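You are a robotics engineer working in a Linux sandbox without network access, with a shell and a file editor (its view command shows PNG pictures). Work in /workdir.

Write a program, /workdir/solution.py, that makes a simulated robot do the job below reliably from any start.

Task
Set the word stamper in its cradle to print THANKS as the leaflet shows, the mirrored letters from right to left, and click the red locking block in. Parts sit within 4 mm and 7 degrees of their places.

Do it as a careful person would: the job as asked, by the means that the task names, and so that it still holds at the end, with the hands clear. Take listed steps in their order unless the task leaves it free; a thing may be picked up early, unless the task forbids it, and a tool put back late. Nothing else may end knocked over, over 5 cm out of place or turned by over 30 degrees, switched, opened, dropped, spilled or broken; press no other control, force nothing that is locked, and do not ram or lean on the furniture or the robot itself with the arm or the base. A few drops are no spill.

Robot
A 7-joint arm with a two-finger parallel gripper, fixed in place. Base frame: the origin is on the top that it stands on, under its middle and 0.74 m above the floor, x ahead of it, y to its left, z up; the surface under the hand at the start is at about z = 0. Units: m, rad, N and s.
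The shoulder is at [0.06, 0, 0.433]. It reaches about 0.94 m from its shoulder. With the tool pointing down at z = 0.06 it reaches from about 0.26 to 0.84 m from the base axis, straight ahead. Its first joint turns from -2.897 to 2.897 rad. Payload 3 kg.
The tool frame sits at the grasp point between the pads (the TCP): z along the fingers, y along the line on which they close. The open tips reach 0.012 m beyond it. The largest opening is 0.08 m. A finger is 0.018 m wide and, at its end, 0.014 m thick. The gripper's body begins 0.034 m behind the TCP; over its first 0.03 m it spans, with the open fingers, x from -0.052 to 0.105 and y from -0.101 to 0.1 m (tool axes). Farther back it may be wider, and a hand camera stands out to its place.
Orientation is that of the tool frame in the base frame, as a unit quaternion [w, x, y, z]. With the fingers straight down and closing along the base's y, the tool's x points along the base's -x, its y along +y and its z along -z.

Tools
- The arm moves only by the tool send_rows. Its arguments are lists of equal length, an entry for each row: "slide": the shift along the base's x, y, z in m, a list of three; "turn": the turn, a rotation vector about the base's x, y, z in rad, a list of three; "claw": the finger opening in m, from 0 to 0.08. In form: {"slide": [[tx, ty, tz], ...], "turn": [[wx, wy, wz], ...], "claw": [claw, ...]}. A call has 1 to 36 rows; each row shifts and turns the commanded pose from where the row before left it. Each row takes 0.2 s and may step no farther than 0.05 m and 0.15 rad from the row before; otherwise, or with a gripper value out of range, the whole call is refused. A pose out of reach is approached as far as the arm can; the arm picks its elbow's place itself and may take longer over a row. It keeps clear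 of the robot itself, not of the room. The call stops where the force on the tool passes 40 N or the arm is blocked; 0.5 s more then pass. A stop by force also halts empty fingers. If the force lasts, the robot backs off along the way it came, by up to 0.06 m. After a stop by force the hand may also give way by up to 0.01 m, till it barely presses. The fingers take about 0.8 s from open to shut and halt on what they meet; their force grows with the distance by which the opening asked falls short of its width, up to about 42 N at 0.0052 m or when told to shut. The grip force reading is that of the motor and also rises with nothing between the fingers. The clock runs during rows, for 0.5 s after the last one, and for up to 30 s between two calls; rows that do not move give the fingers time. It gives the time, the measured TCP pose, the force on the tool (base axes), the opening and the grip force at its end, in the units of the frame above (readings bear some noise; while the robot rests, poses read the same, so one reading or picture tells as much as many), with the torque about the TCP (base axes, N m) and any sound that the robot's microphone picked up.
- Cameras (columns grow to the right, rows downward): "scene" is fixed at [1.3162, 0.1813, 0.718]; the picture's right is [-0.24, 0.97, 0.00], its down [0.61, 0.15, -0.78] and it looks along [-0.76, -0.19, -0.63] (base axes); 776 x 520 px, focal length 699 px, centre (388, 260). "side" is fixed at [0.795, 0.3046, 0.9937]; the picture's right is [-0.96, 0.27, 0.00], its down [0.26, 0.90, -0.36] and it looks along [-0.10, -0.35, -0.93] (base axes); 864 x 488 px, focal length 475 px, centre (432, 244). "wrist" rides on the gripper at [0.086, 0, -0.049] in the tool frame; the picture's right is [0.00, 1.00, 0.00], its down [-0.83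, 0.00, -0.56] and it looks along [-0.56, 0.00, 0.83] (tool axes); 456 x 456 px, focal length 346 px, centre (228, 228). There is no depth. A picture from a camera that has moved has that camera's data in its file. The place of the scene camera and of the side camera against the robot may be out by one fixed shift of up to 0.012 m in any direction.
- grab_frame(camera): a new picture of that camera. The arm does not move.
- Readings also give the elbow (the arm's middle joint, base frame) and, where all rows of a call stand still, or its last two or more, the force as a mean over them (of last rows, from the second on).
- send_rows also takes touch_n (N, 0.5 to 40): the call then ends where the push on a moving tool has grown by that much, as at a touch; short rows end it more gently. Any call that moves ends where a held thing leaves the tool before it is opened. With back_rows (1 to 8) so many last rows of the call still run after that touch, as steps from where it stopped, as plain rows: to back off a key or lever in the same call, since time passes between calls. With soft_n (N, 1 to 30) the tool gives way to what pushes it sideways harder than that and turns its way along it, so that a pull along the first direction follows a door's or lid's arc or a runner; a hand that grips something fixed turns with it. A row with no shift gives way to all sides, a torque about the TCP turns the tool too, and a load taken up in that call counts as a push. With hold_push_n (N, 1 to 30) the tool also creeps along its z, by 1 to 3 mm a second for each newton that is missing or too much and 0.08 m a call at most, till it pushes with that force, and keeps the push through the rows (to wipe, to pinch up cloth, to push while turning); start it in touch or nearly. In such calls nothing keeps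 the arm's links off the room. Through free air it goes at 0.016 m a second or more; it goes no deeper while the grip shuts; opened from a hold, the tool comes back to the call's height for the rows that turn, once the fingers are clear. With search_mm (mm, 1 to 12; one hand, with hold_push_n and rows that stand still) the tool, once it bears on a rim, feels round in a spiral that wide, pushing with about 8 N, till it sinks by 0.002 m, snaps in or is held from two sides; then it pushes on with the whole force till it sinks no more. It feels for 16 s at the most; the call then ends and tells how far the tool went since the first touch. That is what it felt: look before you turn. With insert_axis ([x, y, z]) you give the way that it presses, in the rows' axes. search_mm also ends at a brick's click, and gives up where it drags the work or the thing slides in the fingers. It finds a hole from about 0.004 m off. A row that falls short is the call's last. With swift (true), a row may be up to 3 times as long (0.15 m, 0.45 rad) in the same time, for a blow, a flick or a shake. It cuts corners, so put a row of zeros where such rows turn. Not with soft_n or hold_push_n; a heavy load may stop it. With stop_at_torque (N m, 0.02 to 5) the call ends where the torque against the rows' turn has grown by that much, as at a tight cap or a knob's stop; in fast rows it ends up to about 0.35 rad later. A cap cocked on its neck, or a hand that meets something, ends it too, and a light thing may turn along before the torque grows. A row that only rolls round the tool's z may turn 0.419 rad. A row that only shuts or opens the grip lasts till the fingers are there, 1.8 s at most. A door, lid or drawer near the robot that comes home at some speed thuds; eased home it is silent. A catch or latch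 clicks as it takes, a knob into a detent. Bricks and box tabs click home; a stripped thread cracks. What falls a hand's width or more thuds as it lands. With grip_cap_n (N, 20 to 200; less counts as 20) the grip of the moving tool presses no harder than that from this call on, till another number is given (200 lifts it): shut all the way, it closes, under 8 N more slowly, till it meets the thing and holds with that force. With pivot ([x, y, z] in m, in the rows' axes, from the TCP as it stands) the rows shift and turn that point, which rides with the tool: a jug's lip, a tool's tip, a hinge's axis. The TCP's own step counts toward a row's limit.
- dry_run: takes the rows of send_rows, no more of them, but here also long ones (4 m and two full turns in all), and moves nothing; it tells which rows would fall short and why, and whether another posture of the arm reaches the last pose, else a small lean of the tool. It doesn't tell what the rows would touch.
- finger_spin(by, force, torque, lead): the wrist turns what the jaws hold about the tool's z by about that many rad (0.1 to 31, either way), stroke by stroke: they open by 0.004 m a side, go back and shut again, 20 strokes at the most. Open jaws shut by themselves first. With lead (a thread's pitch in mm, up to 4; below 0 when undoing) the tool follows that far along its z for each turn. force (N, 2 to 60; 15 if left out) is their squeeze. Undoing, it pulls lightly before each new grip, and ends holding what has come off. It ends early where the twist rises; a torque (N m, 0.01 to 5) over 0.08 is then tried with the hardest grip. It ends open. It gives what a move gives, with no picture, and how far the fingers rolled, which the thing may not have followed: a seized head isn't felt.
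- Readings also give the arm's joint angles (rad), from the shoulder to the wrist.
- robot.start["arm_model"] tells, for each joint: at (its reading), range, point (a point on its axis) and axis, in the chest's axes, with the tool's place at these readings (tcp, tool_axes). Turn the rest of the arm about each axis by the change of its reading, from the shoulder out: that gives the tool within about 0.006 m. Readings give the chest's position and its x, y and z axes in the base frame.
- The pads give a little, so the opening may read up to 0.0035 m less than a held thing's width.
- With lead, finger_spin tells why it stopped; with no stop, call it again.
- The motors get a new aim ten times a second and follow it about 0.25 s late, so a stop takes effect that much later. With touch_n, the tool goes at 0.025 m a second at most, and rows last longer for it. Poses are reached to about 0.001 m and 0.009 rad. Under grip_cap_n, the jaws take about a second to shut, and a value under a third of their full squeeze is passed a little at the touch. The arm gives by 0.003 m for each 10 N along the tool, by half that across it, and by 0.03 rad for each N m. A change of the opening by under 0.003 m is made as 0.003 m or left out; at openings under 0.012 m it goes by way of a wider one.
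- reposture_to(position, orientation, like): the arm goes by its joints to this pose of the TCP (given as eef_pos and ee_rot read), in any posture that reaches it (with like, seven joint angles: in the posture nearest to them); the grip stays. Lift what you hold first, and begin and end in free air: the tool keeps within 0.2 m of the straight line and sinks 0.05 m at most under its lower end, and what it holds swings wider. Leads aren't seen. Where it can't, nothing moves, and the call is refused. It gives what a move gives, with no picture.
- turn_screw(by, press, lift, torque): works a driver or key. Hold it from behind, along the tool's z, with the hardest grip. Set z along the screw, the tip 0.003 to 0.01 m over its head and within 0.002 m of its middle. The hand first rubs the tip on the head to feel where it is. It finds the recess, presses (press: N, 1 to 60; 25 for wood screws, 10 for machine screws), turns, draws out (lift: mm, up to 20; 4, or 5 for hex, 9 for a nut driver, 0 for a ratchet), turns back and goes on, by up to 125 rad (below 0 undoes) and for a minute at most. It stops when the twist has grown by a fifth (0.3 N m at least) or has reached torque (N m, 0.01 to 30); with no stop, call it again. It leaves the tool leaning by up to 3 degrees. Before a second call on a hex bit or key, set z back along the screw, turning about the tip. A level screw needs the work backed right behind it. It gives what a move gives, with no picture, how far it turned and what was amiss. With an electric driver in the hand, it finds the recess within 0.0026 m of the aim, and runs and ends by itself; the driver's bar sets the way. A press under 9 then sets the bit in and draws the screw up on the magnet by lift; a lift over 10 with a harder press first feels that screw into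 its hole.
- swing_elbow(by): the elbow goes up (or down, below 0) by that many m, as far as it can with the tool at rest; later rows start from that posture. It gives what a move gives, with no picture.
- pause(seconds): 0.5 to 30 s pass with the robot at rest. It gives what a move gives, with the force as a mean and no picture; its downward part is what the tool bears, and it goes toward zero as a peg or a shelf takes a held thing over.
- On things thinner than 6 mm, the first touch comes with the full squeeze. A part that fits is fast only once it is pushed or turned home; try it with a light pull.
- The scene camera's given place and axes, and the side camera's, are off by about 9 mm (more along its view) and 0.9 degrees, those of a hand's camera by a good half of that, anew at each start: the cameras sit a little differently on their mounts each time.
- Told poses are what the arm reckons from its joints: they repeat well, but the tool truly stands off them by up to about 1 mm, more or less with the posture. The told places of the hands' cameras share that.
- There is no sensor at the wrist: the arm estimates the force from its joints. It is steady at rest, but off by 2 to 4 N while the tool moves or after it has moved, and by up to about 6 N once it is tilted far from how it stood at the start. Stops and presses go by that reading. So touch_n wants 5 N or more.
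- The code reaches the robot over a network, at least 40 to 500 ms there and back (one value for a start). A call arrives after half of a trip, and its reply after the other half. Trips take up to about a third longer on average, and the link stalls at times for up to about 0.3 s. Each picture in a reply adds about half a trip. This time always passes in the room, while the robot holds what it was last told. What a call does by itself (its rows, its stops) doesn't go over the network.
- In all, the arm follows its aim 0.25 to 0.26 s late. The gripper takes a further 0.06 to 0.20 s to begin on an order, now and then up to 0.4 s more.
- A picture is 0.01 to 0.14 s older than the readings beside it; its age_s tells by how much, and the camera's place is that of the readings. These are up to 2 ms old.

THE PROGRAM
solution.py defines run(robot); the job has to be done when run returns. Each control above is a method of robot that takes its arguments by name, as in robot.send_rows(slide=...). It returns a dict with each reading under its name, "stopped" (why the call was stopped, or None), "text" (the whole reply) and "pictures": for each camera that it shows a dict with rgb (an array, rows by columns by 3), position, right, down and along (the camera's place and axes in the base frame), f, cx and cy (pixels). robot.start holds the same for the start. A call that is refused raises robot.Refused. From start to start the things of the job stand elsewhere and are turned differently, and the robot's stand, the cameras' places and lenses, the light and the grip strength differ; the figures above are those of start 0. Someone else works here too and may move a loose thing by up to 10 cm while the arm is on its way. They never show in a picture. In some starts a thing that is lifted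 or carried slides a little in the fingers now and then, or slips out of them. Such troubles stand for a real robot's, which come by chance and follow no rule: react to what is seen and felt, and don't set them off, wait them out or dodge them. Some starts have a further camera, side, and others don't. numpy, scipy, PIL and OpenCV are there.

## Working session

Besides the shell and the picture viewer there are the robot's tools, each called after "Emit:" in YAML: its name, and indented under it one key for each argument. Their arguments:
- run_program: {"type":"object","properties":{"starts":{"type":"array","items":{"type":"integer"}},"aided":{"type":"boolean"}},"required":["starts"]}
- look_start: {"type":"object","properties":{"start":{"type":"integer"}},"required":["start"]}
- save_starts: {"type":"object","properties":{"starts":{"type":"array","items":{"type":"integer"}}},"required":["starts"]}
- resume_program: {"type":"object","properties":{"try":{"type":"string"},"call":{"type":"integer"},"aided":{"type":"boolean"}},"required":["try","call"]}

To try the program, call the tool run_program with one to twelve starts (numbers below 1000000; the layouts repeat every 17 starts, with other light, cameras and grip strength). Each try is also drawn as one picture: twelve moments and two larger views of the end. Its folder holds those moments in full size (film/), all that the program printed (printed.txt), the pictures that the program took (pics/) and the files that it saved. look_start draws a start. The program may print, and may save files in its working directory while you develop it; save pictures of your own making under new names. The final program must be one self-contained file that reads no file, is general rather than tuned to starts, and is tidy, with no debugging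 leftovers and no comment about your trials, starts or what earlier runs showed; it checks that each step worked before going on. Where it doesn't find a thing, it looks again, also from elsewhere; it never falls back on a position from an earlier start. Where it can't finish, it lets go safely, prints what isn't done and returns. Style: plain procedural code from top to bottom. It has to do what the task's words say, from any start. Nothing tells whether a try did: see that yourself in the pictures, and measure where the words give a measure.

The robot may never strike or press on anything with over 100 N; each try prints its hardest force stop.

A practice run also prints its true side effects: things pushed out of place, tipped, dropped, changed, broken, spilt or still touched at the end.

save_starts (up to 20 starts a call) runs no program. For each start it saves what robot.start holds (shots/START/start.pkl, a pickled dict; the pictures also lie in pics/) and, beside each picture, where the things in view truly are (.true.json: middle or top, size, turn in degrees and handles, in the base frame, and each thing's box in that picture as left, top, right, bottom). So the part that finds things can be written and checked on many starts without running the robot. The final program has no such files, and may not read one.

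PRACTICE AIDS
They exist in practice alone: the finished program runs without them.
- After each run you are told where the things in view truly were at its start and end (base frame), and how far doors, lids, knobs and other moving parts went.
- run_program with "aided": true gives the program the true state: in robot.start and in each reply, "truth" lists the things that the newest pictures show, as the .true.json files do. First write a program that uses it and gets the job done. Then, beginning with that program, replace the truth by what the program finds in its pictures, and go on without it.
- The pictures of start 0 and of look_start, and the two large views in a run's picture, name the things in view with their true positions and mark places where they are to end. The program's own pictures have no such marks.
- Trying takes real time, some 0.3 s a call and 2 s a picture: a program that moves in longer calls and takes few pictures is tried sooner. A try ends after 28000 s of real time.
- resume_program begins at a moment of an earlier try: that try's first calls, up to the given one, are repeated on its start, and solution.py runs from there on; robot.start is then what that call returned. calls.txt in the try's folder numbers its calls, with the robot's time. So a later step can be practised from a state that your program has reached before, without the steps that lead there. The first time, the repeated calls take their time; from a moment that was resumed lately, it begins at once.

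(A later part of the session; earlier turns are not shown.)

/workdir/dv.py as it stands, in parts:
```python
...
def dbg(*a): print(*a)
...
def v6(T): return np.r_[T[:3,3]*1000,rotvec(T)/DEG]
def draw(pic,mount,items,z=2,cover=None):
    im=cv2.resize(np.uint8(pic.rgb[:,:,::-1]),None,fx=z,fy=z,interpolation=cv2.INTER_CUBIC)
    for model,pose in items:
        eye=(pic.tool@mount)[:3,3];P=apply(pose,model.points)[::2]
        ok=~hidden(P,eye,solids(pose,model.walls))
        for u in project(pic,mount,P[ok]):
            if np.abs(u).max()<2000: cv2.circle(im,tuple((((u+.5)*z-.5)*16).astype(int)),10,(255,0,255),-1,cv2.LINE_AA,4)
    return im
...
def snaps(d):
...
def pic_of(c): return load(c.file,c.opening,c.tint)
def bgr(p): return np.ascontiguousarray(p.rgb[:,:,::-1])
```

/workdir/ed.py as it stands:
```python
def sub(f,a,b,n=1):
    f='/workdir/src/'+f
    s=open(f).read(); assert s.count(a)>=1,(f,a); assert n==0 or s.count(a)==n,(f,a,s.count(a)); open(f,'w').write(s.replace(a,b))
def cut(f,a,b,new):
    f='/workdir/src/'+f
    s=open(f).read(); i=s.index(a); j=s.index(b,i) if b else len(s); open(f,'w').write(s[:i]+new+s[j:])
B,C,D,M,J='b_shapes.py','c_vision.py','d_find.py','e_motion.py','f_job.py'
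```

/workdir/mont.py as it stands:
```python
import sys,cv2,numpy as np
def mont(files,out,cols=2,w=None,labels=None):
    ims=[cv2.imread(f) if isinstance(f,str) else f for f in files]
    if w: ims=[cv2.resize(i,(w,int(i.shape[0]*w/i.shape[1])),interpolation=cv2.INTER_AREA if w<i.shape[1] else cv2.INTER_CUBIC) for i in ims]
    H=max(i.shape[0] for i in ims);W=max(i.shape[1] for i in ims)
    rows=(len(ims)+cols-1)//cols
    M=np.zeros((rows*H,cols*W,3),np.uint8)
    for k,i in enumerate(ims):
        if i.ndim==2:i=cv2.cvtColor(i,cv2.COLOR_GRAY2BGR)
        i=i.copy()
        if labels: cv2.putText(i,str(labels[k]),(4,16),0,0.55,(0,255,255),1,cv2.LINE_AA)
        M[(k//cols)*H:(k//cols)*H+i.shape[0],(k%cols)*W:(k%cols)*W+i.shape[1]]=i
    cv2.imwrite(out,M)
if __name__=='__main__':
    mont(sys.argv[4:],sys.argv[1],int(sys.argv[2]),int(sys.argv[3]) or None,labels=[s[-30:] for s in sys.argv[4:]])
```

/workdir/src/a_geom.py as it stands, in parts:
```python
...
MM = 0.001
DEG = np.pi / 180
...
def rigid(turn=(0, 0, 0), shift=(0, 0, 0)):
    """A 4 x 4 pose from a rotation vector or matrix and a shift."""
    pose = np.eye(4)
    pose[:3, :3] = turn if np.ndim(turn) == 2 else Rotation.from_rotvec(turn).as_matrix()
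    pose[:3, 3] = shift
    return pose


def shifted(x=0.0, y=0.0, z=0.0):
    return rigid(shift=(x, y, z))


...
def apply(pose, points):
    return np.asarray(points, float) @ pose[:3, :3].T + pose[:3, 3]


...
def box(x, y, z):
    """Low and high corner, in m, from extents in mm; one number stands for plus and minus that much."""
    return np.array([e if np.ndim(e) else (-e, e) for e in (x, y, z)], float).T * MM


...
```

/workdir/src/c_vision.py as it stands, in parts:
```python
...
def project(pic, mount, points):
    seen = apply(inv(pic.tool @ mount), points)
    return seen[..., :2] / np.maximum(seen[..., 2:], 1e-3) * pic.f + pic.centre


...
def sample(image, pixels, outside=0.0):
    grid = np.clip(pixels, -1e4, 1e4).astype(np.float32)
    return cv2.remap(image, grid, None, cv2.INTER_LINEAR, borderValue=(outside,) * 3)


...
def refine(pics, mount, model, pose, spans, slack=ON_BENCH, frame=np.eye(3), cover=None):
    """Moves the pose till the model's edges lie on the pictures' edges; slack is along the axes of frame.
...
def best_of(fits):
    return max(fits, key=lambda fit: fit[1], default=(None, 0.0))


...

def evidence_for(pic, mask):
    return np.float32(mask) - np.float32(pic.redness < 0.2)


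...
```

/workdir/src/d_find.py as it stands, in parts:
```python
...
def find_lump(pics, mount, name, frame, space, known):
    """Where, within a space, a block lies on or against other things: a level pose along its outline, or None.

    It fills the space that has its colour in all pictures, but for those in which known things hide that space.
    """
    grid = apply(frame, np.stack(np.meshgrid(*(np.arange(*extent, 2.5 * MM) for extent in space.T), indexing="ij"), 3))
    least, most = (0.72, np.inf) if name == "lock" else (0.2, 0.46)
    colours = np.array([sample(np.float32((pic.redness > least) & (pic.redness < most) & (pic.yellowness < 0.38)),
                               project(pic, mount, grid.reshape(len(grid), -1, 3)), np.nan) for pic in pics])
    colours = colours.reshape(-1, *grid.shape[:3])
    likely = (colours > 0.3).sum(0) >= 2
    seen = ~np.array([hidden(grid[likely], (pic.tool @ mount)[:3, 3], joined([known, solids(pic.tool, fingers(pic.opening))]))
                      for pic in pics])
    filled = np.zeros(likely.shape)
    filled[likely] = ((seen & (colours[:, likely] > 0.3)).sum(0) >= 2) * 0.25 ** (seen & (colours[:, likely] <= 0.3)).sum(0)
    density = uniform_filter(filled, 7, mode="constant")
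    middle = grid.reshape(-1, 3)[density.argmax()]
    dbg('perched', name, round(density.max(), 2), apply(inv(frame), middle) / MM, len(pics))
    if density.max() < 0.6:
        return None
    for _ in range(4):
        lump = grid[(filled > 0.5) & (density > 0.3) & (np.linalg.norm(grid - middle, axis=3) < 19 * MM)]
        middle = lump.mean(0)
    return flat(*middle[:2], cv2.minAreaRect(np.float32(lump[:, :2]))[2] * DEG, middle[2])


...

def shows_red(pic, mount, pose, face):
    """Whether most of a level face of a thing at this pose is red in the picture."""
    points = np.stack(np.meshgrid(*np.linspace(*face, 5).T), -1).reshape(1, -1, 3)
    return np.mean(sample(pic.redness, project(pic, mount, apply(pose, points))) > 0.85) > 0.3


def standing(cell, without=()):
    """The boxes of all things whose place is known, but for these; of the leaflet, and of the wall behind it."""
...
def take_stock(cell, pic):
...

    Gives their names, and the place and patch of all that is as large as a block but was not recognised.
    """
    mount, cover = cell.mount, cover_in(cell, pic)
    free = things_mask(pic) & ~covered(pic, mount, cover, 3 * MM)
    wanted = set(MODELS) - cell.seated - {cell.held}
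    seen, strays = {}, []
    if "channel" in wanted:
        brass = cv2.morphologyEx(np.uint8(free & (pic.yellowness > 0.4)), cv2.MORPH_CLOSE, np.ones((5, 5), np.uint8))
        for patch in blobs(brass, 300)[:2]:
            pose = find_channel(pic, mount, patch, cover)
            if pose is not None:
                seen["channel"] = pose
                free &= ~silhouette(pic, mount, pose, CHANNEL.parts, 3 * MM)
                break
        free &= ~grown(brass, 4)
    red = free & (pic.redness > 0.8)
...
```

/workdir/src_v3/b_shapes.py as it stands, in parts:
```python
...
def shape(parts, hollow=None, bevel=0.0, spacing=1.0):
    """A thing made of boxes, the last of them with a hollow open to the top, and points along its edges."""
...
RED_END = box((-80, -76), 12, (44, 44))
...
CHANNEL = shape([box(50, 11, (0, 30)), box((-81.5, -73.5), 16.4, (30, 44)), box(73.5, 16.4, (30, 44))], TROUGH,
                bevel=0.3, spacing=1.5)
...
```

Emit:
run_program:
  starts: [18,21,26,30,23,27]
  aided: true

```text
start 18: the program ran to its end; ended at 210 s after 134 calls; force stops 0; side effects: none; picture: runs/019_start18/film.png
truly, at the start (base frame, m): stamper channel middle [0.584, 0.536, 0.022], turned -155.0 degrees; letter t block middle [0.5, 0.168, 0.014], turned -96.0 degrees; letter h block middle [0.459, 0.194, 0.014], turned -8.0 degrees; letter a block middle [0.685, 0.392, 0.014], turned -174.0 degrees; letter n block middle [0.471, 0.137, 0.014], turned -134.0 degrees; letter k block middle [0.251, 0.224, 0.014], turned 163.0 degrees; letter s block middle [0.348, 0.173, 0.014], turned 42.0 degrees; locking block middle [0.579, 0.311, 0.008], turned -108.0 degrees; stamper leaflet middle [0.665, 0.045, 0.133], turned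 -126.0 degrees; letter r block middle [0.272, 0.067, 0.014], turned -130.0 degrees; letter y block middle [0.269, 0.156, 0.014], turned 50.0 degrees
truly, at the end (base frame, m): stamper channel middle [0.578, 0.411, 0.02], turned -161.0 degrees; letter t block middle [0.5, 0.168, 0.014], turned -96.0 degrees; letter h block middle [0.459, 0.194, 0.014], turned -8.0 degrees; letter a block middle [0.685, 0.392, 0.014], turned -174.0 degrees; letter n block middle [0.471, 0.137, 0.014], turned -134.0 degrees; letter k block middle [0.251, 0.224, 0.014], turned 163.0 degrees; letter s block middle [0.348, 0.173, 0.014], turned 42.0 degrees; locking block middle [0.579, 0.311, 0.008], turned -108.0 degrees; letter r block middle [0.272, 0.067, 0.014], turned -130.0 degrees; stamper leaflet middle [0.665, 0.045, 0.133], turned -126.0 degrees; letter y block middle [0.269, 0.156, 0.014], turned 50.0 degrees
Not done, since the channel was not found. Not in place: channel, letter T, letter H, letter A, letter N, letter K, letter S, locking block

start 21: the program ran to its end; ended at 782 s after 484 calls; force stops 0; side effects: none; picture: runs/019_start21/film.png
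truly, at the start (base frame, m): stamper channel middle [0.707, -0.194, 0.022], turned -169.0 degrees; letter t block middle [0.427, 0.023, 0.014], turned 3.0 degrees; letter h block middle [0.498, -0.122, 0.014], turned -71.0 degrees; letter a block middle [0.798, -0.1, 0.014], turned 160.0 degrees; letter n block middle [0.492, -0.21, 0.014], turned 36.0 degrees; letter k block middle [0.528, 0.089, 0.014], turned -114.0 degrees; letter s block middle [0.601, -0.161, 0.014], turned -1.0 degrees; locking block middle [0.772, -0.027, 0.008], turned -11.0 degrees; stamper leaflet middle [0.656, -0.37, 0.133], turned 178.0 degrees; letter r block middle [0.34, -0.095, 0.014], turned -175.0 degrees; letter y block middle [0.4, -0.03, 0.014], turned 5.0 degrees
truly, at the end (base frame, m): stamper channel middle [0.654, -0.045, 0.034], turned -180.0 degrees; letter t block middle [0.591, -0.045, 0.06], turned -180.0 degrees; letter h block middle [0.611, -0.045, 0.06], turned 0.0 degrees; letter a block middle [0.631, -0.044, 0.06], turned 180.0 degrees; letter n block middle [0.651, -0.044, 0.06], turned 180.0 degrees; letter k block middle [0.671, -0.044, 0.06], turned 180.0 degrees; letter s block middle [0.691, -0.044, 0.06], turned 0.0 degrees; locking block middle [0.711, -0.044, 0.058], turned 180.0 degrees; stamper cradle middle [0.65, -0.045, 0.015], turned 180.0 degrees; letter y block middle [0.4, -0.03, 0.014], turned 5.0 degrees; letter e block middle [0.89, -0.105, 0.014], turned 180.0 degrees; letter r block middle [0.34, -0.095, 0.014], turned -175.0 degrees; stamper leaflet middle [0.656, -0.37, 0.133], turned 178.0 degrees
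Done: the stamper is set to print THANKS and the locking block has clicked in.

start 26: the program ran to its end; ended at 730 s after 508 calls; force stops 0; side effects: none; picture: runs/019_start26/film.png
truly, at the start (base frame, m): stamper channel middle [0.798, 0.182, 0.022], turned -176.0 degrees; letter t block middle [0.461, -0.071, 0.014], turned 124.0 degrees; letter h block middle [0.6, 0.158, 0.014], turned 85.0 degrees; letter a block middle [0.821, 0.011, 0.014], turned 46.0 degrees; letter n block middle [0.402, -0.115, 0.014], turned -124.0 degrees; letter k block middle [0.502, 0.155, 0.014], turned 135.0 degrees; letter s block middle [0.555, -0.005, 0.014], turned -49.0 degrees; locking block middle [0.876, 0.015, 0.008], turned -124.0 degrees; letter y block middle [0.45, 0.07, 0.014], turned 5.0 degrees
truly, at the end (base frame, m): stamper channel middle [0.704, 0.055, 0.034], turned -179.0 degrees; letter t block middle [0.641, 0.054, 0.06], turned -179.0 degrees; letter h block middle [0.661, 0.054, 0.06], turned -179.0 degrees; letter a block middle [0.681, 0.055, 0.06], turned -179.0 degrees; letter n block middle [0.701, 0.055, 0.06], turned 1.0 degrees; letter k block middle [0.721, 0.055, 0.06], turned -179.0 degrees; letter s block middle [0.741, 0.056, 0.06], turned 1.0 degrees; locking block middle [0.761, 0.056, 0.058], turned 1.0 degrees; stamper cradle middle [0.7, 0.055, 0.015], turned -180.0 degrees; letter y block middle [0.45, 0.07, 0.014], turned 5.0 degrees; stamper leaflet middle [0.727, -0.226, 0.133], turned 178.0 degrees; letter e block middle [0.94, -0.005, 0.014], turned 180.0 degrees; letter r block middle [0.39, 0.005, 0.014], turned -175.0 degrees
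Done: the stamper is set to print THANKS and the locking block has clicked in.

start 30: the program ran to its end; ended at 599 s after 363 calls; force stops 0; side effects: none; picture: runs/019_start30/film.png
truly, at the start (base frame, m): stamper channel middle [0.876, 0.131, 0.022], turned -39.0 degrees; letter t block middle [0.583, -0.187, 0.014], turned -99.0 degrees; letter h block middle [0.692, 0.079, 0.014], turned 106.0 degrees; letter a block middle [0.788, -0.109, 0.014], turned -69.0 degrees; letter n block middle [0.536, -0.209, 0.014], turned -38.0 degrees; letter k block middle [0.443, -0.007, 0.014], turned 107.0 degrees; letter s block middle [0.635, 0.028, 0.014], turned -11.0 degrees; locking block middle [0.666, -0.194, 0.008], turned -50.0 degrees; letter y block middle [0.4, -0.03, 0.014], turned 5.0 degrees
truly, at the end (base frame, m): stamper channel middle [0.653, -0.045, 0.034], turned -179.0 degrees; letter t block middle [0.59, -0.046, 0.06], turned -179.0 degrees; letter h block middle [0.61, -0.045, 0.06], turned -179.0 degrees; letter a block middle [0.63, -0.045, 0.06], turned -179.0 degrees; letter n block middle [0.65, -0.044, 0.06], turned -179.0 degrees; letter k block middle [0.67, -0.044, 0.06], turned -179.0 degrees; letter s block middle [0.69, -0.044, 0.06], turned 1.0 degrees; locking block middle [0.71, -0.044, 0.058], turned -180.0 degrees; stamper cradle middle [0.65, -0.045, 0.015], turned -180.0 degrees; letter y block middle [0.4, -0.03, 0.014], turned 5.0 degrees; letter e block middle [0.89, -0.105, 0.014], turned 180.0 degrees; stamper leaflet middle [0.766, -0.385, 0.133], turned 167.0 degrees
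Done: the stamper is set to print THANKS and the locking block has clicked in.

start 23: the program ran to its end; ended at 490 s after 340 calls; force stops 0; side effects: none; picture: runs/019_start23/film.png
truly, at the start (base frame, m): stamper channel middle [0.792, 0.025, 0.022], turned 91.0 degrees; letter t block middle [0.513, -0.187, 0.014], turned -80.0 degrees; letter h block middle [0.575, 0.011, 0.014], turned -46.0 degrees; letter a block middle [0.754, -0.252, 0.014], turned -38.0 degrees; letter n block middle [0.485, -0.06, 0.014], turned -174.0 degrees; letter k block middle [0.44, -0.028, 0.014], turned -138.0 degrees; letter s block middle [0.62, -0.203, 0.014], turned 105.0 degrees; locking block middle [0.797, -0.171, 0.008], turned 145.0 degrees; letter y block middle [0.4, -0.08, 0.014], turned 5.0 degrees; letter r block middle [0.34, -0.145, 0.014], turned -175.0 degrees; stamper cradle middle [0.65, -0.095, 0.015], turned 180.0 degrees; stamper leaflet middle [0.656, -0.432, 0.133], turned 178.0 degrees
truly, at the end (base frame, m): stamper channel middle [0.653, -0.095, 0.034], turned -180.0 degrees; letter t block middle [0.59, -0.095, 0.06], turned -180.0 degrees; letter h block middle [0.61, -0.095, 0.06], turned 0.0 degrees; letter a block middle [0.63, -0.095, 0.06], turned -180.0 degrees; letter n block middle [0.65, -0.095, 0.06], turned 0.0 degrees; letter k block middle [0.67, -0.095, 0.06], turned -180.0 degrees; letter s block middle [0.69, -0.095, 0.06], turned -180.0 degrees; locking block middle [0.71, -0.095, 0.058], turned -180.0 degrees; stamper cradle middle [0.65, -0.095, 0.015], turned -180.0 degrees; letter y block middle [0.4, -0.08, 0.014], turned 5.0 degrees; letter e block middle [0.89, -0.155, 0.014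], turned 180.0 degrees; letter r block middle [0.34, -0.145, 0.014], turned -175.0 degrees; stamper leaflet middle [0.656, -0.432, 0.133], turned 178.0 degrees
Done: the stamper is set to print THANKS and the locking block has clicked in.

start 27: the program ran to its end; ended at 1183 s after 601 calls; force stops 0; side effects: none; picture: runs/019_start27/film.png
truly, at the start (base frame, m): stamper channel middle [0.658, 0.591, 0.022], turned -32.0 degrees; letter t block middle [0.463, 0.121, 0.014], turned -75.0 degrees; letter h block middle [0.395, 0.207, 0.014], turned -99.0 degrees; letter a block middle [0.687, 0.296, 0.014], turned 54.0 degrees; letter n block middle [0.422, 0.038, 0.014], turned 72.0 degrees; letter k block middle [0.304, 0.373, 0.014], turned 115.0 degrees; letter s block middle [0.583, 0.267, 0.014], turned 76.0 degrees; locking block middle [0.724, 0.325, 0.008], turned 120.0 degrees; stamper cradle middle [0.527, 0.322, 0.015], turned -135.0 degrees; stamper leaflet middle [0.755, 0.121, 0.133], turned -138.0 degrees; letter y block middle [0.339, 0.156, 0.014], turned 50.0 degrees; letter r block middle [0.343, 0.067, 0.014], turned -130.0 degrees
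truly, at the end (base frame, m): stamper channel middle [0.529, 0.324, 0.034], turned -134.0 degrees; letter t block middle [0.485, 0.279, 0.06], turned -134.0 degrees; letter h block middle [0.499, 0.294, 0.06], turned 46.0 degrees; letter a block middle [0.512, 0.308, 0.06], turned -134.0 degrees; letter n block middle [0.526, 0.322, 0.06], turned -134.0 degrees; letter k block middle [0.54, 0.337, 0.06], turned -134.0 degrees; letter s block middle [0.554, 0.351, 0.06], turned 46.0 degrees; locking block middle [0.568, 0.365, 0.058], turned -134.0 degrees; stamper cradle middle [0.526, 0.322, 0.015], turned -135.0 degrees; letter y block middle [0.339, 0.156, 0.014], turned 50.0 degrees; letter e block middle [0.739, 0.449, 0.014], turned -135.0 degrees; stamper leaflet middle [0.755, 0.121, 0.133], turned -138.0 degrees; letter r block middle [0.343, 0.067, 0.014], turned -130.0 degrees
Done: the stamper is set to print THANKS and the locking block has clicked in.
```

```bash
cd /workdir; N=25 ./lg.sh runs/019*; cat runs/019_start18/log.txt | cut -c1-220 | head -80
```

```text
== runs/019_start18
 ch! ch! <DROP>
[37] END 209.8
== runs/019_start21
 ch! T! H! A! N~ N! K~ K! S~ S! lo~ lo~ <rolled> lo~ lo! <noclick> lo~ lo~ lo~ lo! <snap>
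[100] END 781.6
== runs/019_start23
 ch! T! H! A! N! K~ K! S! lo~ <rolled> lo~ lo~ lo! <snap>
[73] END 489.8
== runs/019_start26
 ch! T~ T! H! H~ H! A! N! K! S~ S! lo~ lo~ lo! <DROP> lo~ lo! <DROP> lo~ lo! <snap>
[25] down False [-5.2 -1.1 9.4 -0.2 0.1 -0.3] [0.6, -0.5, 0.5]
[30] track H 0.0 [-0. 0. 0. 0. 0. -0.]
[30] LOST H
[95] perched lock 0.13 [-77.5 -2.5 61. ] 5
[107] END 729.9
== runs/019_start27
 ch~ ch~ ch! <DROP> ch! T! H! A~ A! N! N! K! S~ S! <DROP> S! lo~ <DROP> lo~ lo~ <rolled> lo~ lo! <noclick> lo~ lo~ lo~ lo! <snap>
[12] track channel 0.31 [-1.5 0.7 0. -0. 0. -0.3]
[12] LOST channel
[25] seat cradle 0.54 [-0.3 -0.2 -0. -0. 0. -0.1]
[26] home False [-0.3 -0.4 2.6 0. 0. 0.1] [1.2, 1.2, -2.0]
[50] track N 0.0 [ 0.7 -0.8 -0. -0. -0. -0.2]
[50] LOST N
[87] perched lock 0.11 [-75. 0. 56.] 5
[124] END 1183.0
== runs/019_start30
 ch! T! H! H! A! N! K! S~ S! lo~ lo~ <rolled> lo~ lo! <snap>
[15] seat cradle 0.39 [ 0. 0.7 -0. -0. -0. -0.1]
[25] track H 0.0 [ 1.8 -0.7 -0. 0. 0. 0.3]
[25] LOST H
[77] END 599.2
[3] leaflet 0.91
[8] elbow [-0.045, 0.586, 0.618, 2.285, -0.972, 0.361, -2.44] 33.8
[8]    -> [0.244, 0.497, 0.351, 2.327, -0.644, 0.243, -2.662] 35.1 [ 0.1 -0.4  0.3  0.1  0.   0.1] None
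[9] elbow [0.129, 0.642, 0.464, 1.983, -0.433, 0.721, -2.861] 37.3
[9]    -> [0.288, 0.606, 0.302, 1.991, -0.279, 0.688, -2.958] 38.4 [ 0.4 -0.2  0.6 -0.   0.1 -0.1] None
[11] mount [-3.5 -0.5 -8.1  0.   0.3 -0.1] cradle [ 456.4  322.2    0.4    0.1   -0.2 -135. ] 11 0.1920660393566482
[11] leaflet 0.88
[11] plan channel  [ 0.8   0.75  0.04  0.   -0.   -0.37] 0.046799999999999994 False
[12] plan channel  [ 0.73  0.76  0.04 -0.   -0.   -0.35] 0.046799999999999994 False
[13]    line [-0.1 -0.7 -0.1 -0.   0.2 -0.3]
[14] track channel 0.73 [ 0.3 -0.   0.  -0.  -0.   0. ]
[14] track channel 0.73 [-0.  0.  0.  0.  0.  0.]
[14] grip channel 0.0328 34.2 [-0.6, -2.8, 3.1] [-0.2 -0.1 -0.6  0.  -0.2  0.3]
[15] learn channel [np.float64(0.77), np.float64(0.77)] [0.192]
[15] DROP channel [530.8 400.8  96.1 -54.3 171.5   0.4] 71.5 0.0 stopped in row 8: the held thing left the tool; the commande
[15] LOST channel
[15] elbow [0.976, 0.834, -0.36, 1.407, 0.253, 1.401, -0.141] 77.1
[15]    -> [0.862, 0.81, -0.206, 1.407, 0.143, 1.388, -0.079] 78.2 [-0.1 -0.4  0.2 -0.   0.   0.1] None
[16] search channel [0.531 0.401 0.   ] {'E', 'lock'} [array([0.504, 0.174, 0.013]), array([0.571, 0.424, 0.013])]
[18] elbow [1.155, 0.955, -0.468, 1.653, 0.466, 0.663, 1.367] 95.8
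[18]    -> [0.941, 0.888, -0.23, 1.67, 0.136, 0.613, 1.559] 97.1 [ 0.   0.1 -0.1  0.   0.  -0.1] None
[19] elbow [0.199, 0.953, 0.496, 1.674, -0.506, 0.661, -1.339] 107.1
[19]    -> [0.414, 0.88, 0.258, 1.695, -0.171, 0.604, -1.538] 108.3 [ 0.6  0.4 -0.4 -0.  -0.1  0. ] None
[20] elbow [0.3, 1.012, 0.469, 1.497, -0.536, 0.871, -2.866] 114.2
[20]    -> [0.579, 0.935, 0.127, 1.518, -0.148, 0.799, -3.065] 115.5 [ 0.1  0.8 -0.8 -0.1  0.1  0.1] None
[21] elbow [1.248, 0.609, -0.463, 1.922, -0.274, 0.75, -1.218] 121.2
[21]    -> [1.136, 0.583, -0.344, 1.913, -0.375, 0.771, -1.155] 122.3 [ 0.1 -0.2  0.1 -0.1  0.1 -0. ] None
[22] search channel [0.531 0.401 0.   ] {'E', 'A', 'lock'} [array([0.466, 0.206, 0.013]), array([0.505, 0.175, 0.013]), array([0.571, 0.425, 0.013])]
[22] elbow [1.007, 0.623, -0.393, 1.443, 0.195, 1.566, -0.115] 128.6
[22]    -> [0.791, 0.592, -0.106, 1.447, 0.054, 1.552, -0.026] 129.9 [-0.3  0.2 -0.5  0.  -0.1  0.1] None
[23] search channel [0.531 0.401 0.   ] {'E', 'A', 'lock', 'H', 'T', 'N'} [array([0.571, 0.425, 0.013])]
[24] search channel [0.293 0.189 0.   ] {'K', 'S', 'H', 'N', 'Y', 'R'} [array([0.575, 0.307, 0.013])]
[25] search channel [0.533 0.163 0.   ] {'A', 'lock', 'H', 'T', 'N', 'S'} [array([0.537, 0.426, 0.013]), array([0.275, 0.157, 0.013]), array([0.254, 0.225, 0.013])]
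[27] elbow [1.204, 0.894, -0.454, 1.768, 0.447, 0.599, 1.368] 152.2
[27]    -> [0.951, 0.827, -0.194, 1.785, 0.072, 0.552, 1.6] 153.5 [-0.2 -0.1  0.2  0.1 -0.  -0.1] None
[28] elbow [0.169, 0.922, 0.539, 1.777, -0.574, 0.623, -1.293] 163.4
[28]    -> [0.541, 0.812, 0.155, 1.808, -0.021, 0.539, -1.634] 164.9 [ 0.3  0.2 -0.2 -0.1 -0.  -0.1] None
[29] elbow [0.382, 0.92, 0.382, 1.634, -0.447, 0.785, -2.889] 170.5
[29]    -> [0.518, 0.887, 0.227, 1.642, -0.267, 0.75, -2.991] 171.6 [ 0.4  0.4  0.3 -0.  -0.1  0.1] None
[30] elbow [0.712, 0.721, -0.396, 1.316, 0.248, 1.405, -0.136] 181.6
[30]    -> [0.56, 0.691, -0.178, 1.321, 0.11, 1.388, -0.063] 182.8 [-0.  -0.   0.1 -0.  -0.  -0.1] None
[31] search channel [0.741 0.314 0.   ] {'E', 'A', 'lock'} [array([0.565, 0.431, 0.013])]
[32] search channel [0.642 0.473 0.   ] {'E', 'A', 'lock'} [array([0.568, 0.423, 0.013])]
[33] search channel [0.507 0.602 0.   ] {'E', 'T'} [array([0.571, 0.318, 0.013]), array([0.567, 0.417, 0.013])]
[34] search channel [0.316 0.429 0.   ] {'T', 'S', 'K'} [array([0.46 , 0.194, 0.013])]
[35] search channel [0.487 0.347 0.   ] {'E', 'A', 'lock', 'H', 'T', 'N', 'S'} [array([0.572, 0.427, 0.013])]
[36] search channel [0.126 0.344 0.   ] {'Y', 'K'} [array([0.346, 0.175, 0.013]), array([0.272, 0.07 , 0.013])]
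[36] elbow [0.41, -0.204, -0.424, 2.527, -0.072, 1.25, 0.068] 207.3
[36]    -> [0.41, -0.204, -0.424, 2.527, -0.072, 1.25, 0.068] 208.2 [-0.1 -0.1  0.2  0.  -0.  -0.1] None
[37] search channel [ 0.41  -0.006  0.   ] {'Y', 'K', 'H', 'T', 'N', 'S', 'R'} []
[37] END 209.8
```

View /workdir/runs/019_start18/film.png

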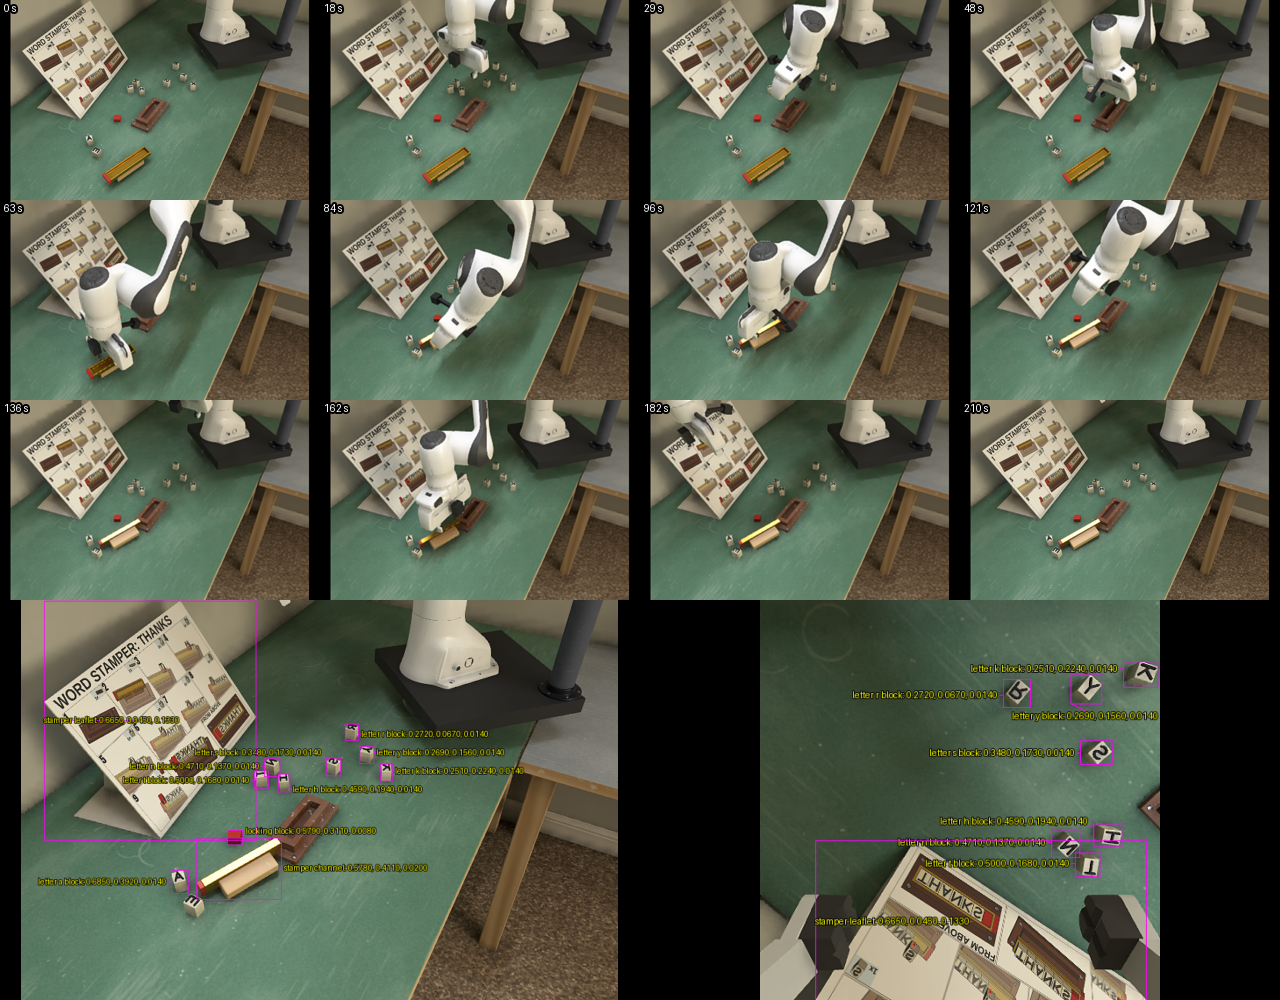

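```bash
cd /workdir; cat t18.py; python t18.py 3 raw 019_start18:16,17,18,19,20,21; grep -h "DROP channel" runs/*/log.txt | cut -c1-90; grep -l "plan channel" runs/*/log.txt | wc -l; python - <<'E'
from dv import *
S=snaps('runs/019_start18')
print([t for t in S[18].truth if 'channel' in t['name']])
print([t for t in S[11].truth if 'channel' in t['name']], [t for t in S[1].truth if 'channel' in t['name']])
E
```

```text
import sys
from dv import *
ims=[];lab=[]
W=int(sys.argv[1]);raw=len(sys.argv)>2 and sys.argv[2]=='raw'
for a in sys.argv[2+raw:]:
    d,ns=a.split(':');S=snaps('runs/'+d)
    for n in ns.split(','):
        c=S[int(n)];p=pic_of(c);last=S[max(S)]
        items=[(MODELS[k],v) for k,v in c.poses.items() if k!=c.held and (k not in c.seated or k=='channel')]
        if c.held: items.append((MODELS[c.held],p.tool@c.in_hand))
        if int(n)<12: items=[(LEAFLET,S[min(12,max(S))].leaflet),(CRADLE,S[min(12,max(S))].cradle)]
        ims.append(cv2.resize(draw(p,last.mount,[] if raw else items,z=2),(W,W),interpolation=cv2.INTER_AREA));lab.append(d+':'+n)
mont(ims,'v/snaps.png',min(1700//W,len(ims)),None,lab)
[14] DROP channel [778.4  15.8  90.8 116.1 137.5   0.2] 71.8 0.0 stopped in row 4: the hel
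[15] DROP channel [530.8 400.8  96.1 -54.3 171.5   0.4] 71.5 0.0 stopped in row 8: the hel
[20] DROP channel [442.2 490.   60.7 -78.8 161.7   0. ] 131.4 0.0 stopped in row 4: the he
37
[{'name': 'stamper channel', 'centre': [0.578, 0.411, 0.02], 'size': [0.154, 0.033, 0.044], 'yaw': -161.0, 'tilt': 74, 'foot_top_z': [-0.008, 0.048]}]
[{'name': 'stamper channel', 'centre': [0.584, 0.536, 0.022], 'size': [0.154, 0.033, 0.044], 'yaw': -155.0, 'tilt': 0, 'foot_top_z': [0.0, 0.044]}] [{'name': 'stamper channel', 'centre': [0.584, 0.536, 0.022], 'size': [0.154, 0.033, 0.044], 'yaw': -155.0, 'tilt': 0, 'foot_top_z': [0.0, 0.044]}]
```

View /workdir/v/snaps.png

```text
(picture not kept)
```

```bash
cd /workdir; python t18.py 560 raw 019_start18:16,17,18,19,20,21
```

```text
(no output)
```

View /workdir/v/snaps.png

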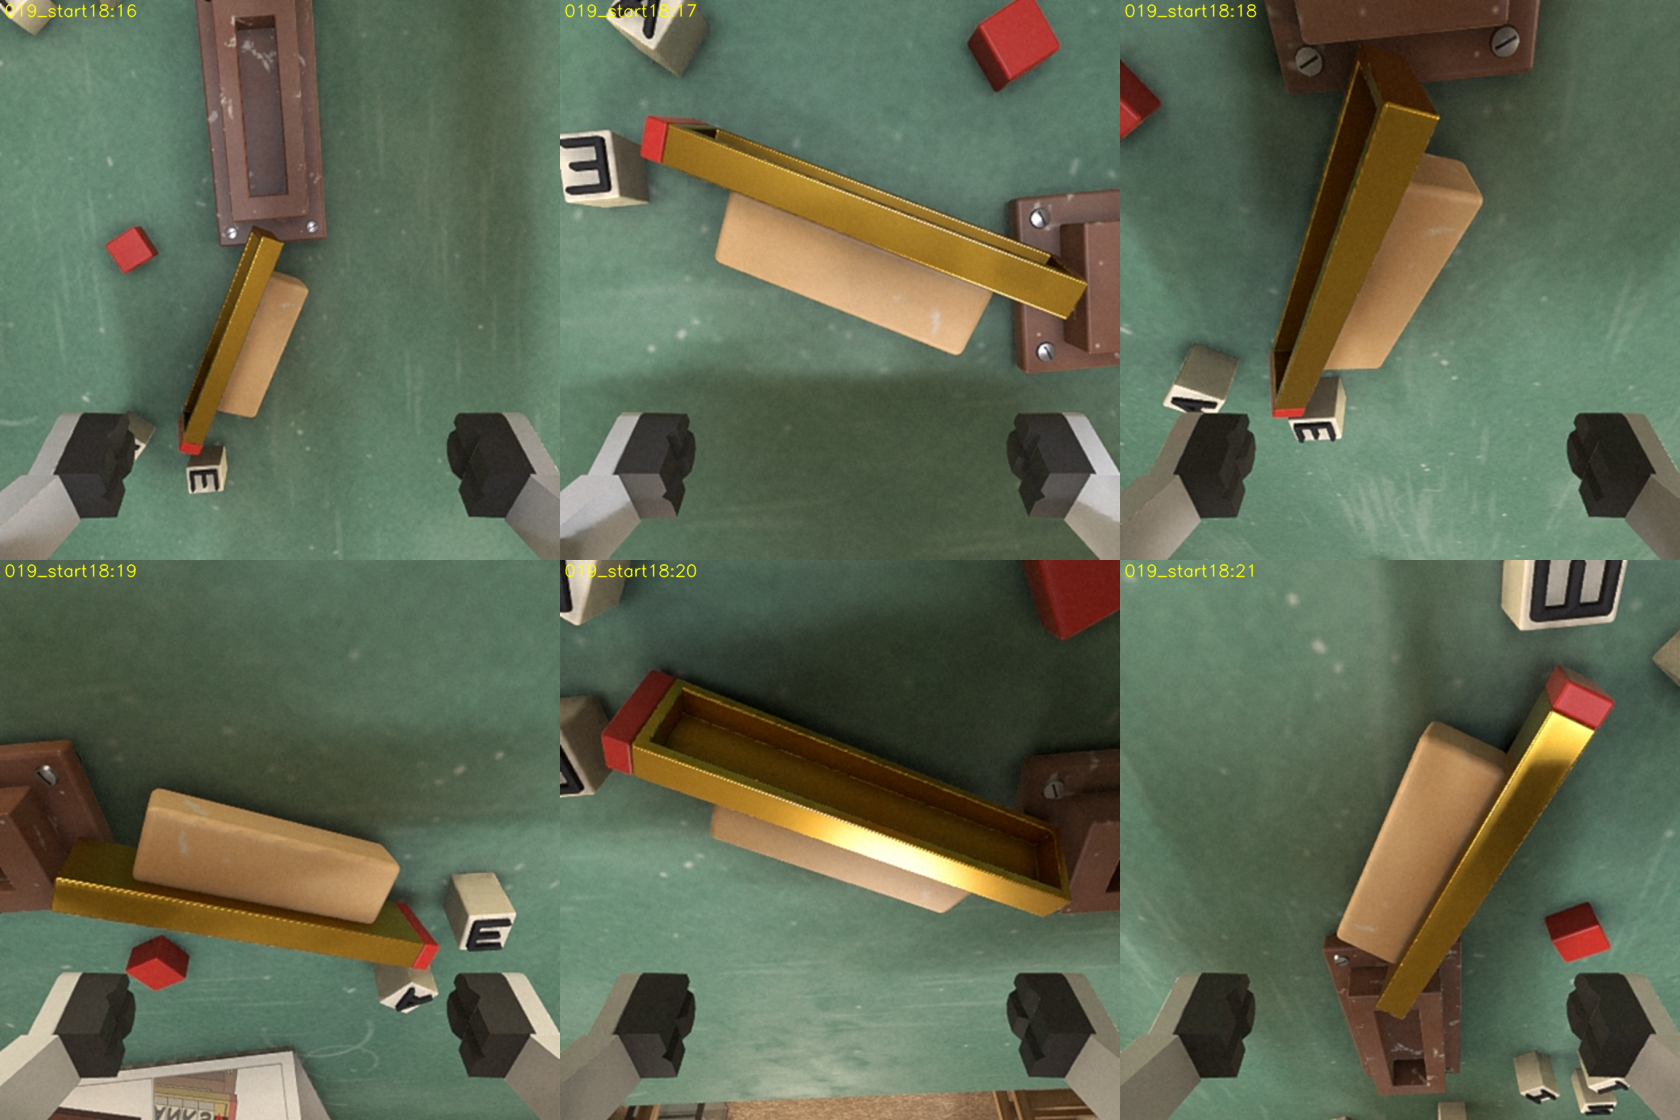

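```bash
cd /workdir; cat > t36.py <<'E'
from dv import *
S=snaps('runs/019_start18');ims=[]
for n in (17,18,20,21):
    p=pic_of(S[n])
    ims+= [bgr(p), cv2.applyColorMap(np.uint8(np.clip(p.redness/1.0,0,1)*255),cv2.COLORMAP_JET), cv2.applyColorMap(np.uint8(np.clip(p.yellowness/1.0,0,1)*255),cv2.COLORMAP_JET)]
mont(ims,'v/a.png',3,None,['']*12)
p=pic_of(S[17])
for nm,(u,v) in dict(wood=(230,235),brass=(230,170),cradle=(425,200),cradle2=(445,225),letter=(55,150),red=(80,112)).items(): print(nm,p.redness[v,u],p.yellowness[v,u],p.grey[v,u])
E
python t36.py
```

```text
wood 0.43558717 0.07940483 173.66667
brass 0.51167035 0.8486664 105.666664
cradle 0.64372754 0.110233545 47.666668
cradle2 0.54889846 -0.04208803 103.0
letter 0.29416203 0.007935047 77.333336
red 1.402334 -0.07900286 108.333336
```

View /workdir/v/a.png

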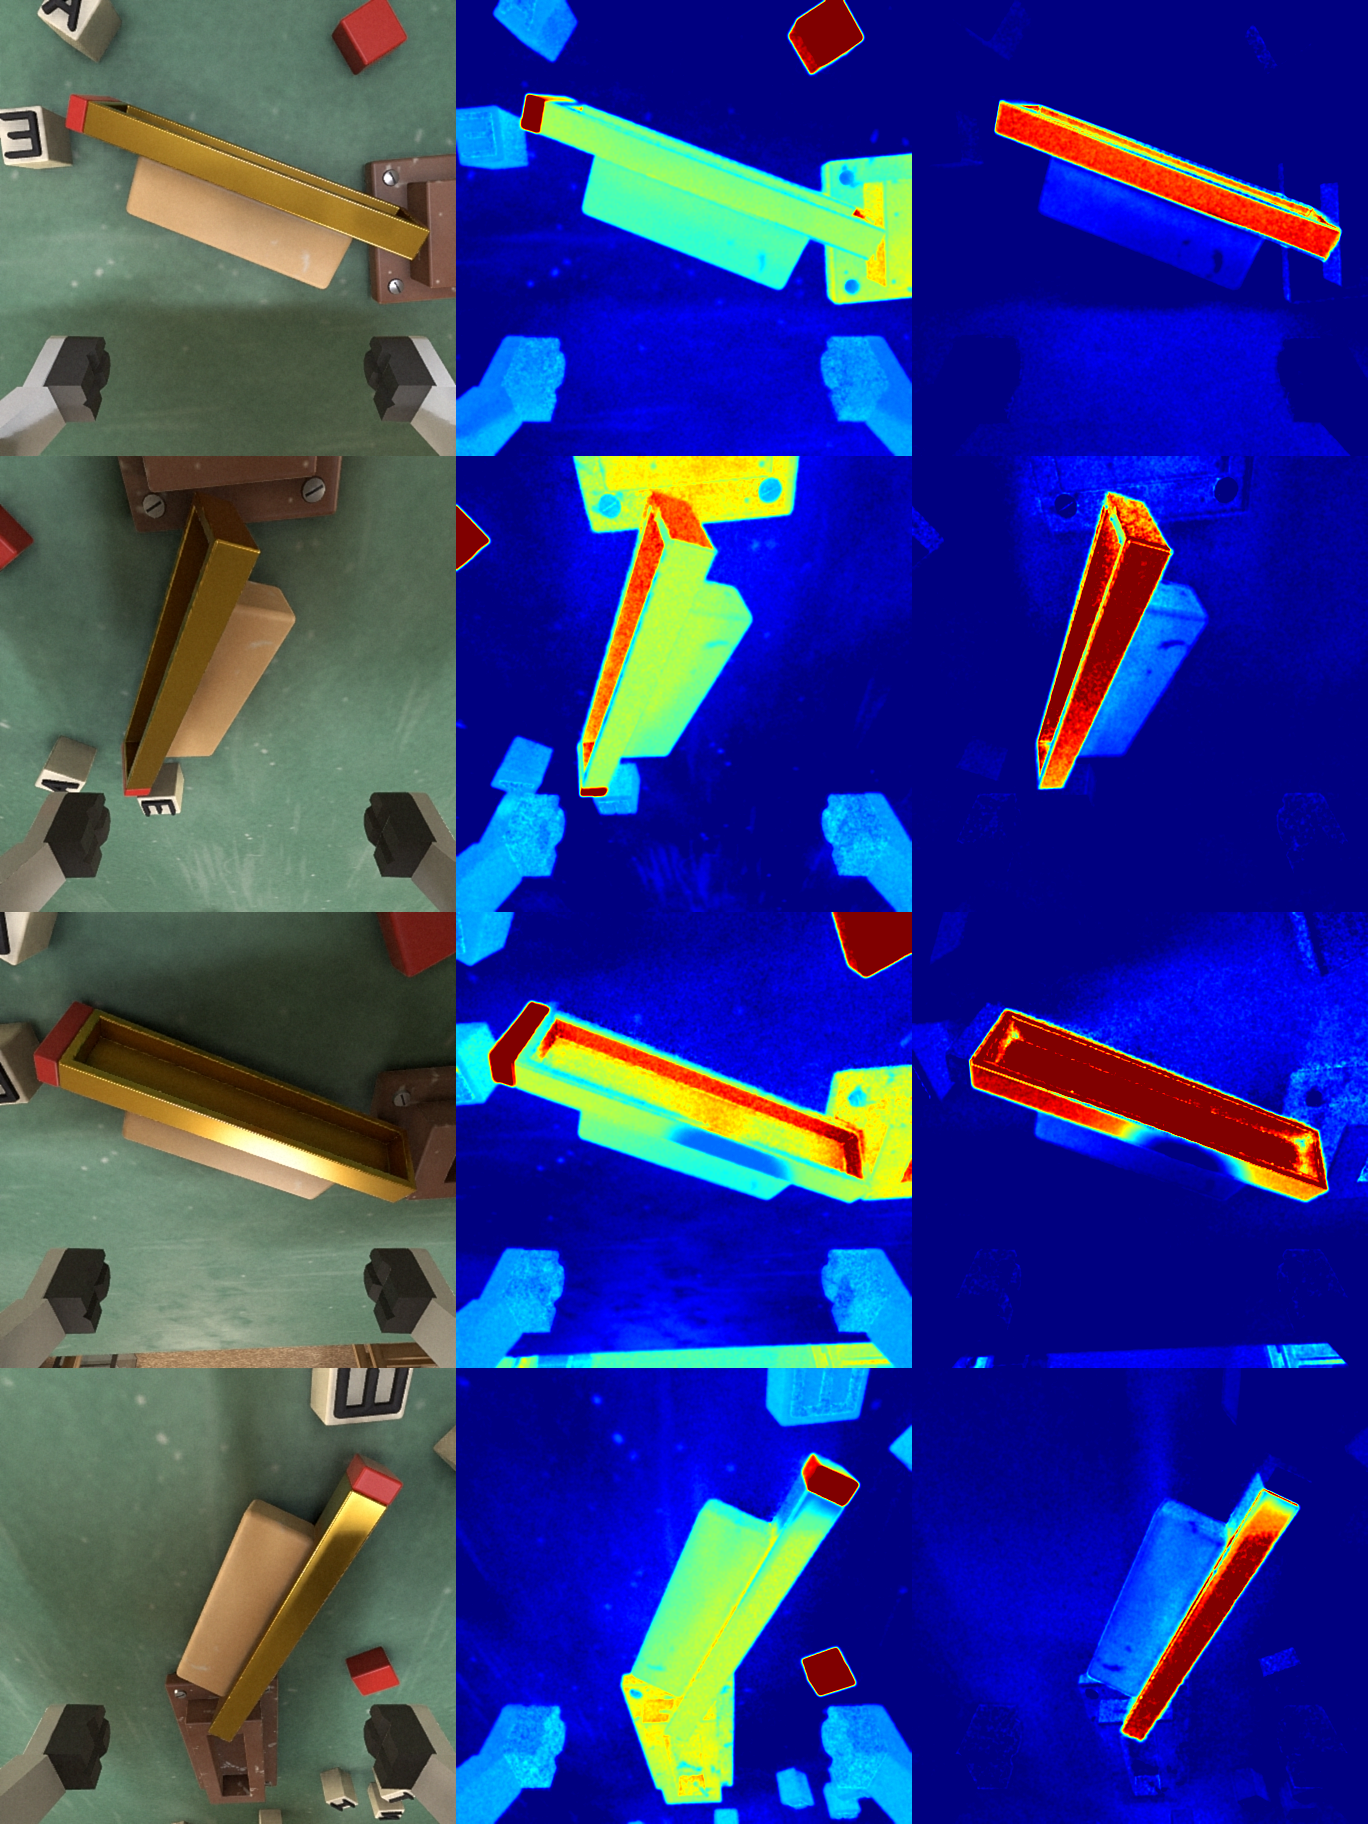

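```bash
cd /workdir; cp -r src src_v4; cat > e2.py <<'E'
from ed import *
sub(C,'''def evidence_for(pic, mask):''','''def brass_mask(pic):
    return (pic.redness > 0.2) & (pic.yellowness > 0.4)


def lattice(frame, space):
    """Points all through a box in a frame, 2.5 mm apart."""
    return apply(frame, np.stack(np.meshgrid(*(np.arange(*extent, 2.5 * MM) for extent in space.T), indexing="ij"), 3))


def behind(pic, mount, mask, points):
    """For each point of a lattice, 1 where it lies behind the mask, else 0; NaN where it is out of the picture."""
    pixels = project(pic, mount, points.reshape(len(points), -1, 3))
    return sample(np.float32(mask), pixels, np.nan).reshape(points.shape[:3])


def evidence_for(pic, mask):''')
cut(D,'    grid = apply(frame, np.stack(np.meshgrid','    likely = ','''    grid = lattice(frame, space)
    least, most = (0.72, np.inf) if name == "lock" else (0.2, 0.46)
    colours = np.array([behind(pic, mount, (pic.redness > least) & (pic.redness < most) & (pic.yellowness < 0.38), grid)
                        for pic in pics])
''')
sub(D,'''def shows_red(pic, mount, pose, face):''','''def find_fallen_channel(pics, mount, place, cover):
    """The pose of the channel in any stance near a place, or None. Brass that shows from all sides gives its axis."""
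    grid = lattice(shifted(*place[:2]), box(140, 140, (1, 85)))
    votes = sum((behind(pic, mount, brass_mask(pic), grid) > 0.5) - 1.0 * (behind(pic, mount, pic.redness < 0.2, grid) > 0.5)
                for pic in pics)
    brass = grid[votes >= max(2, votes.max() - 1)]
    if len(brass) < 300:
        return None
    middle = brass.mean(0)
    along = np.linalg.eigh(np.cov(brass.T))[1][:, 2]
    middle += along * np.percentile((brass - middle) @ along, (1, 99)).mean()
    fits = []
    for end, roll in itertools.product((along, -along), np.arange(0, 360, 20) * DEG):
        guess = rigid(Rotation.align_vectors([end], [[1, 0, 0]])[0].as_matrix(), middle) @ rigid((roll, 0, 0)) @ shifted(z=-0.037)
        fits.append(refine(pics, mount, CHANNEL, guess, (10, 7, 4, 3, 2), np.array([10 * MM] * 3 + [0.2] * 3), cover=cover))
    pose, found = best_of(fit for fit in fits if sum(shows_red(pic, mount, fit[0], RED_END - [0, 0, 0.007]) for pic in pics) > 1)
    dbg('fallen channel', len(brass), np.sort([fit[1] for fit in fits])[-6:], round(found, 2), pose is not None and (v6(pose), pose[2, :3]))
    return pose if found > 0.45 else None


def shows_red(pic, mount, pose, face):''')
sub(D,"np.uint8(free & (pic.yellowness > 0.4))","np.uint8(free & brass_mask(pic))")
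E
python e2.py; cat > t37.py <<'E'
from dv import *
S=snaps('runs/019_start18');ims=[]
for ns in ((17,18,19,20,21),(26,27,28,29,30),(17,19,21)):
    pics=[pic_of(S[n]) for n in ns];c=S[ns[-1]];t=time.time()
    pose=find_fallen_channel(pics,c.mount,np.array([.531,.401,0]),standing(c,['channel']));print(time.time()-t)
    if pose is not None: print(apply(pose,(-.004,0,.022)),np.arccos(pose[2,2])/DEG)
    if not ims: ims=[draw(p,c.mount,[(CHANNEL,pose)],z=1) for p in pics]
mont(ims,'v/a.png',3,None,['']*12)
E
python t37.py
```

```text
fallen channel 5577 [0.41 0.51 0.68 0.68 0.73 0.73] 0.73 (array([ 567.8 ,  429.98,   14.43,  -21.9 ,   98.5 , -133.94]), array([ 0.08, -0.96,  0.28]))
6.065183401107788
[0.58 0.41 0.02] 73.49348256456378
fallen channel 3879 [0.41 0.43 0.67 0.67 0.7  0.7 ] 0.17 (array([ 592.54,  362.99,   22.29,   19.31, -112.11, -115.94]), array([0.04, 1.  , 0.04]))
5.36824631690979
fallen channel 7851 [0.46 0.47 0.67 0.67 0.72 0.72] 0.22 (array([ 591.21,  364.12,   23.16,   19.42, -111.55, -122.25]), array([-0.01,  1.  ,  0.09]))
3.542395830154419
```

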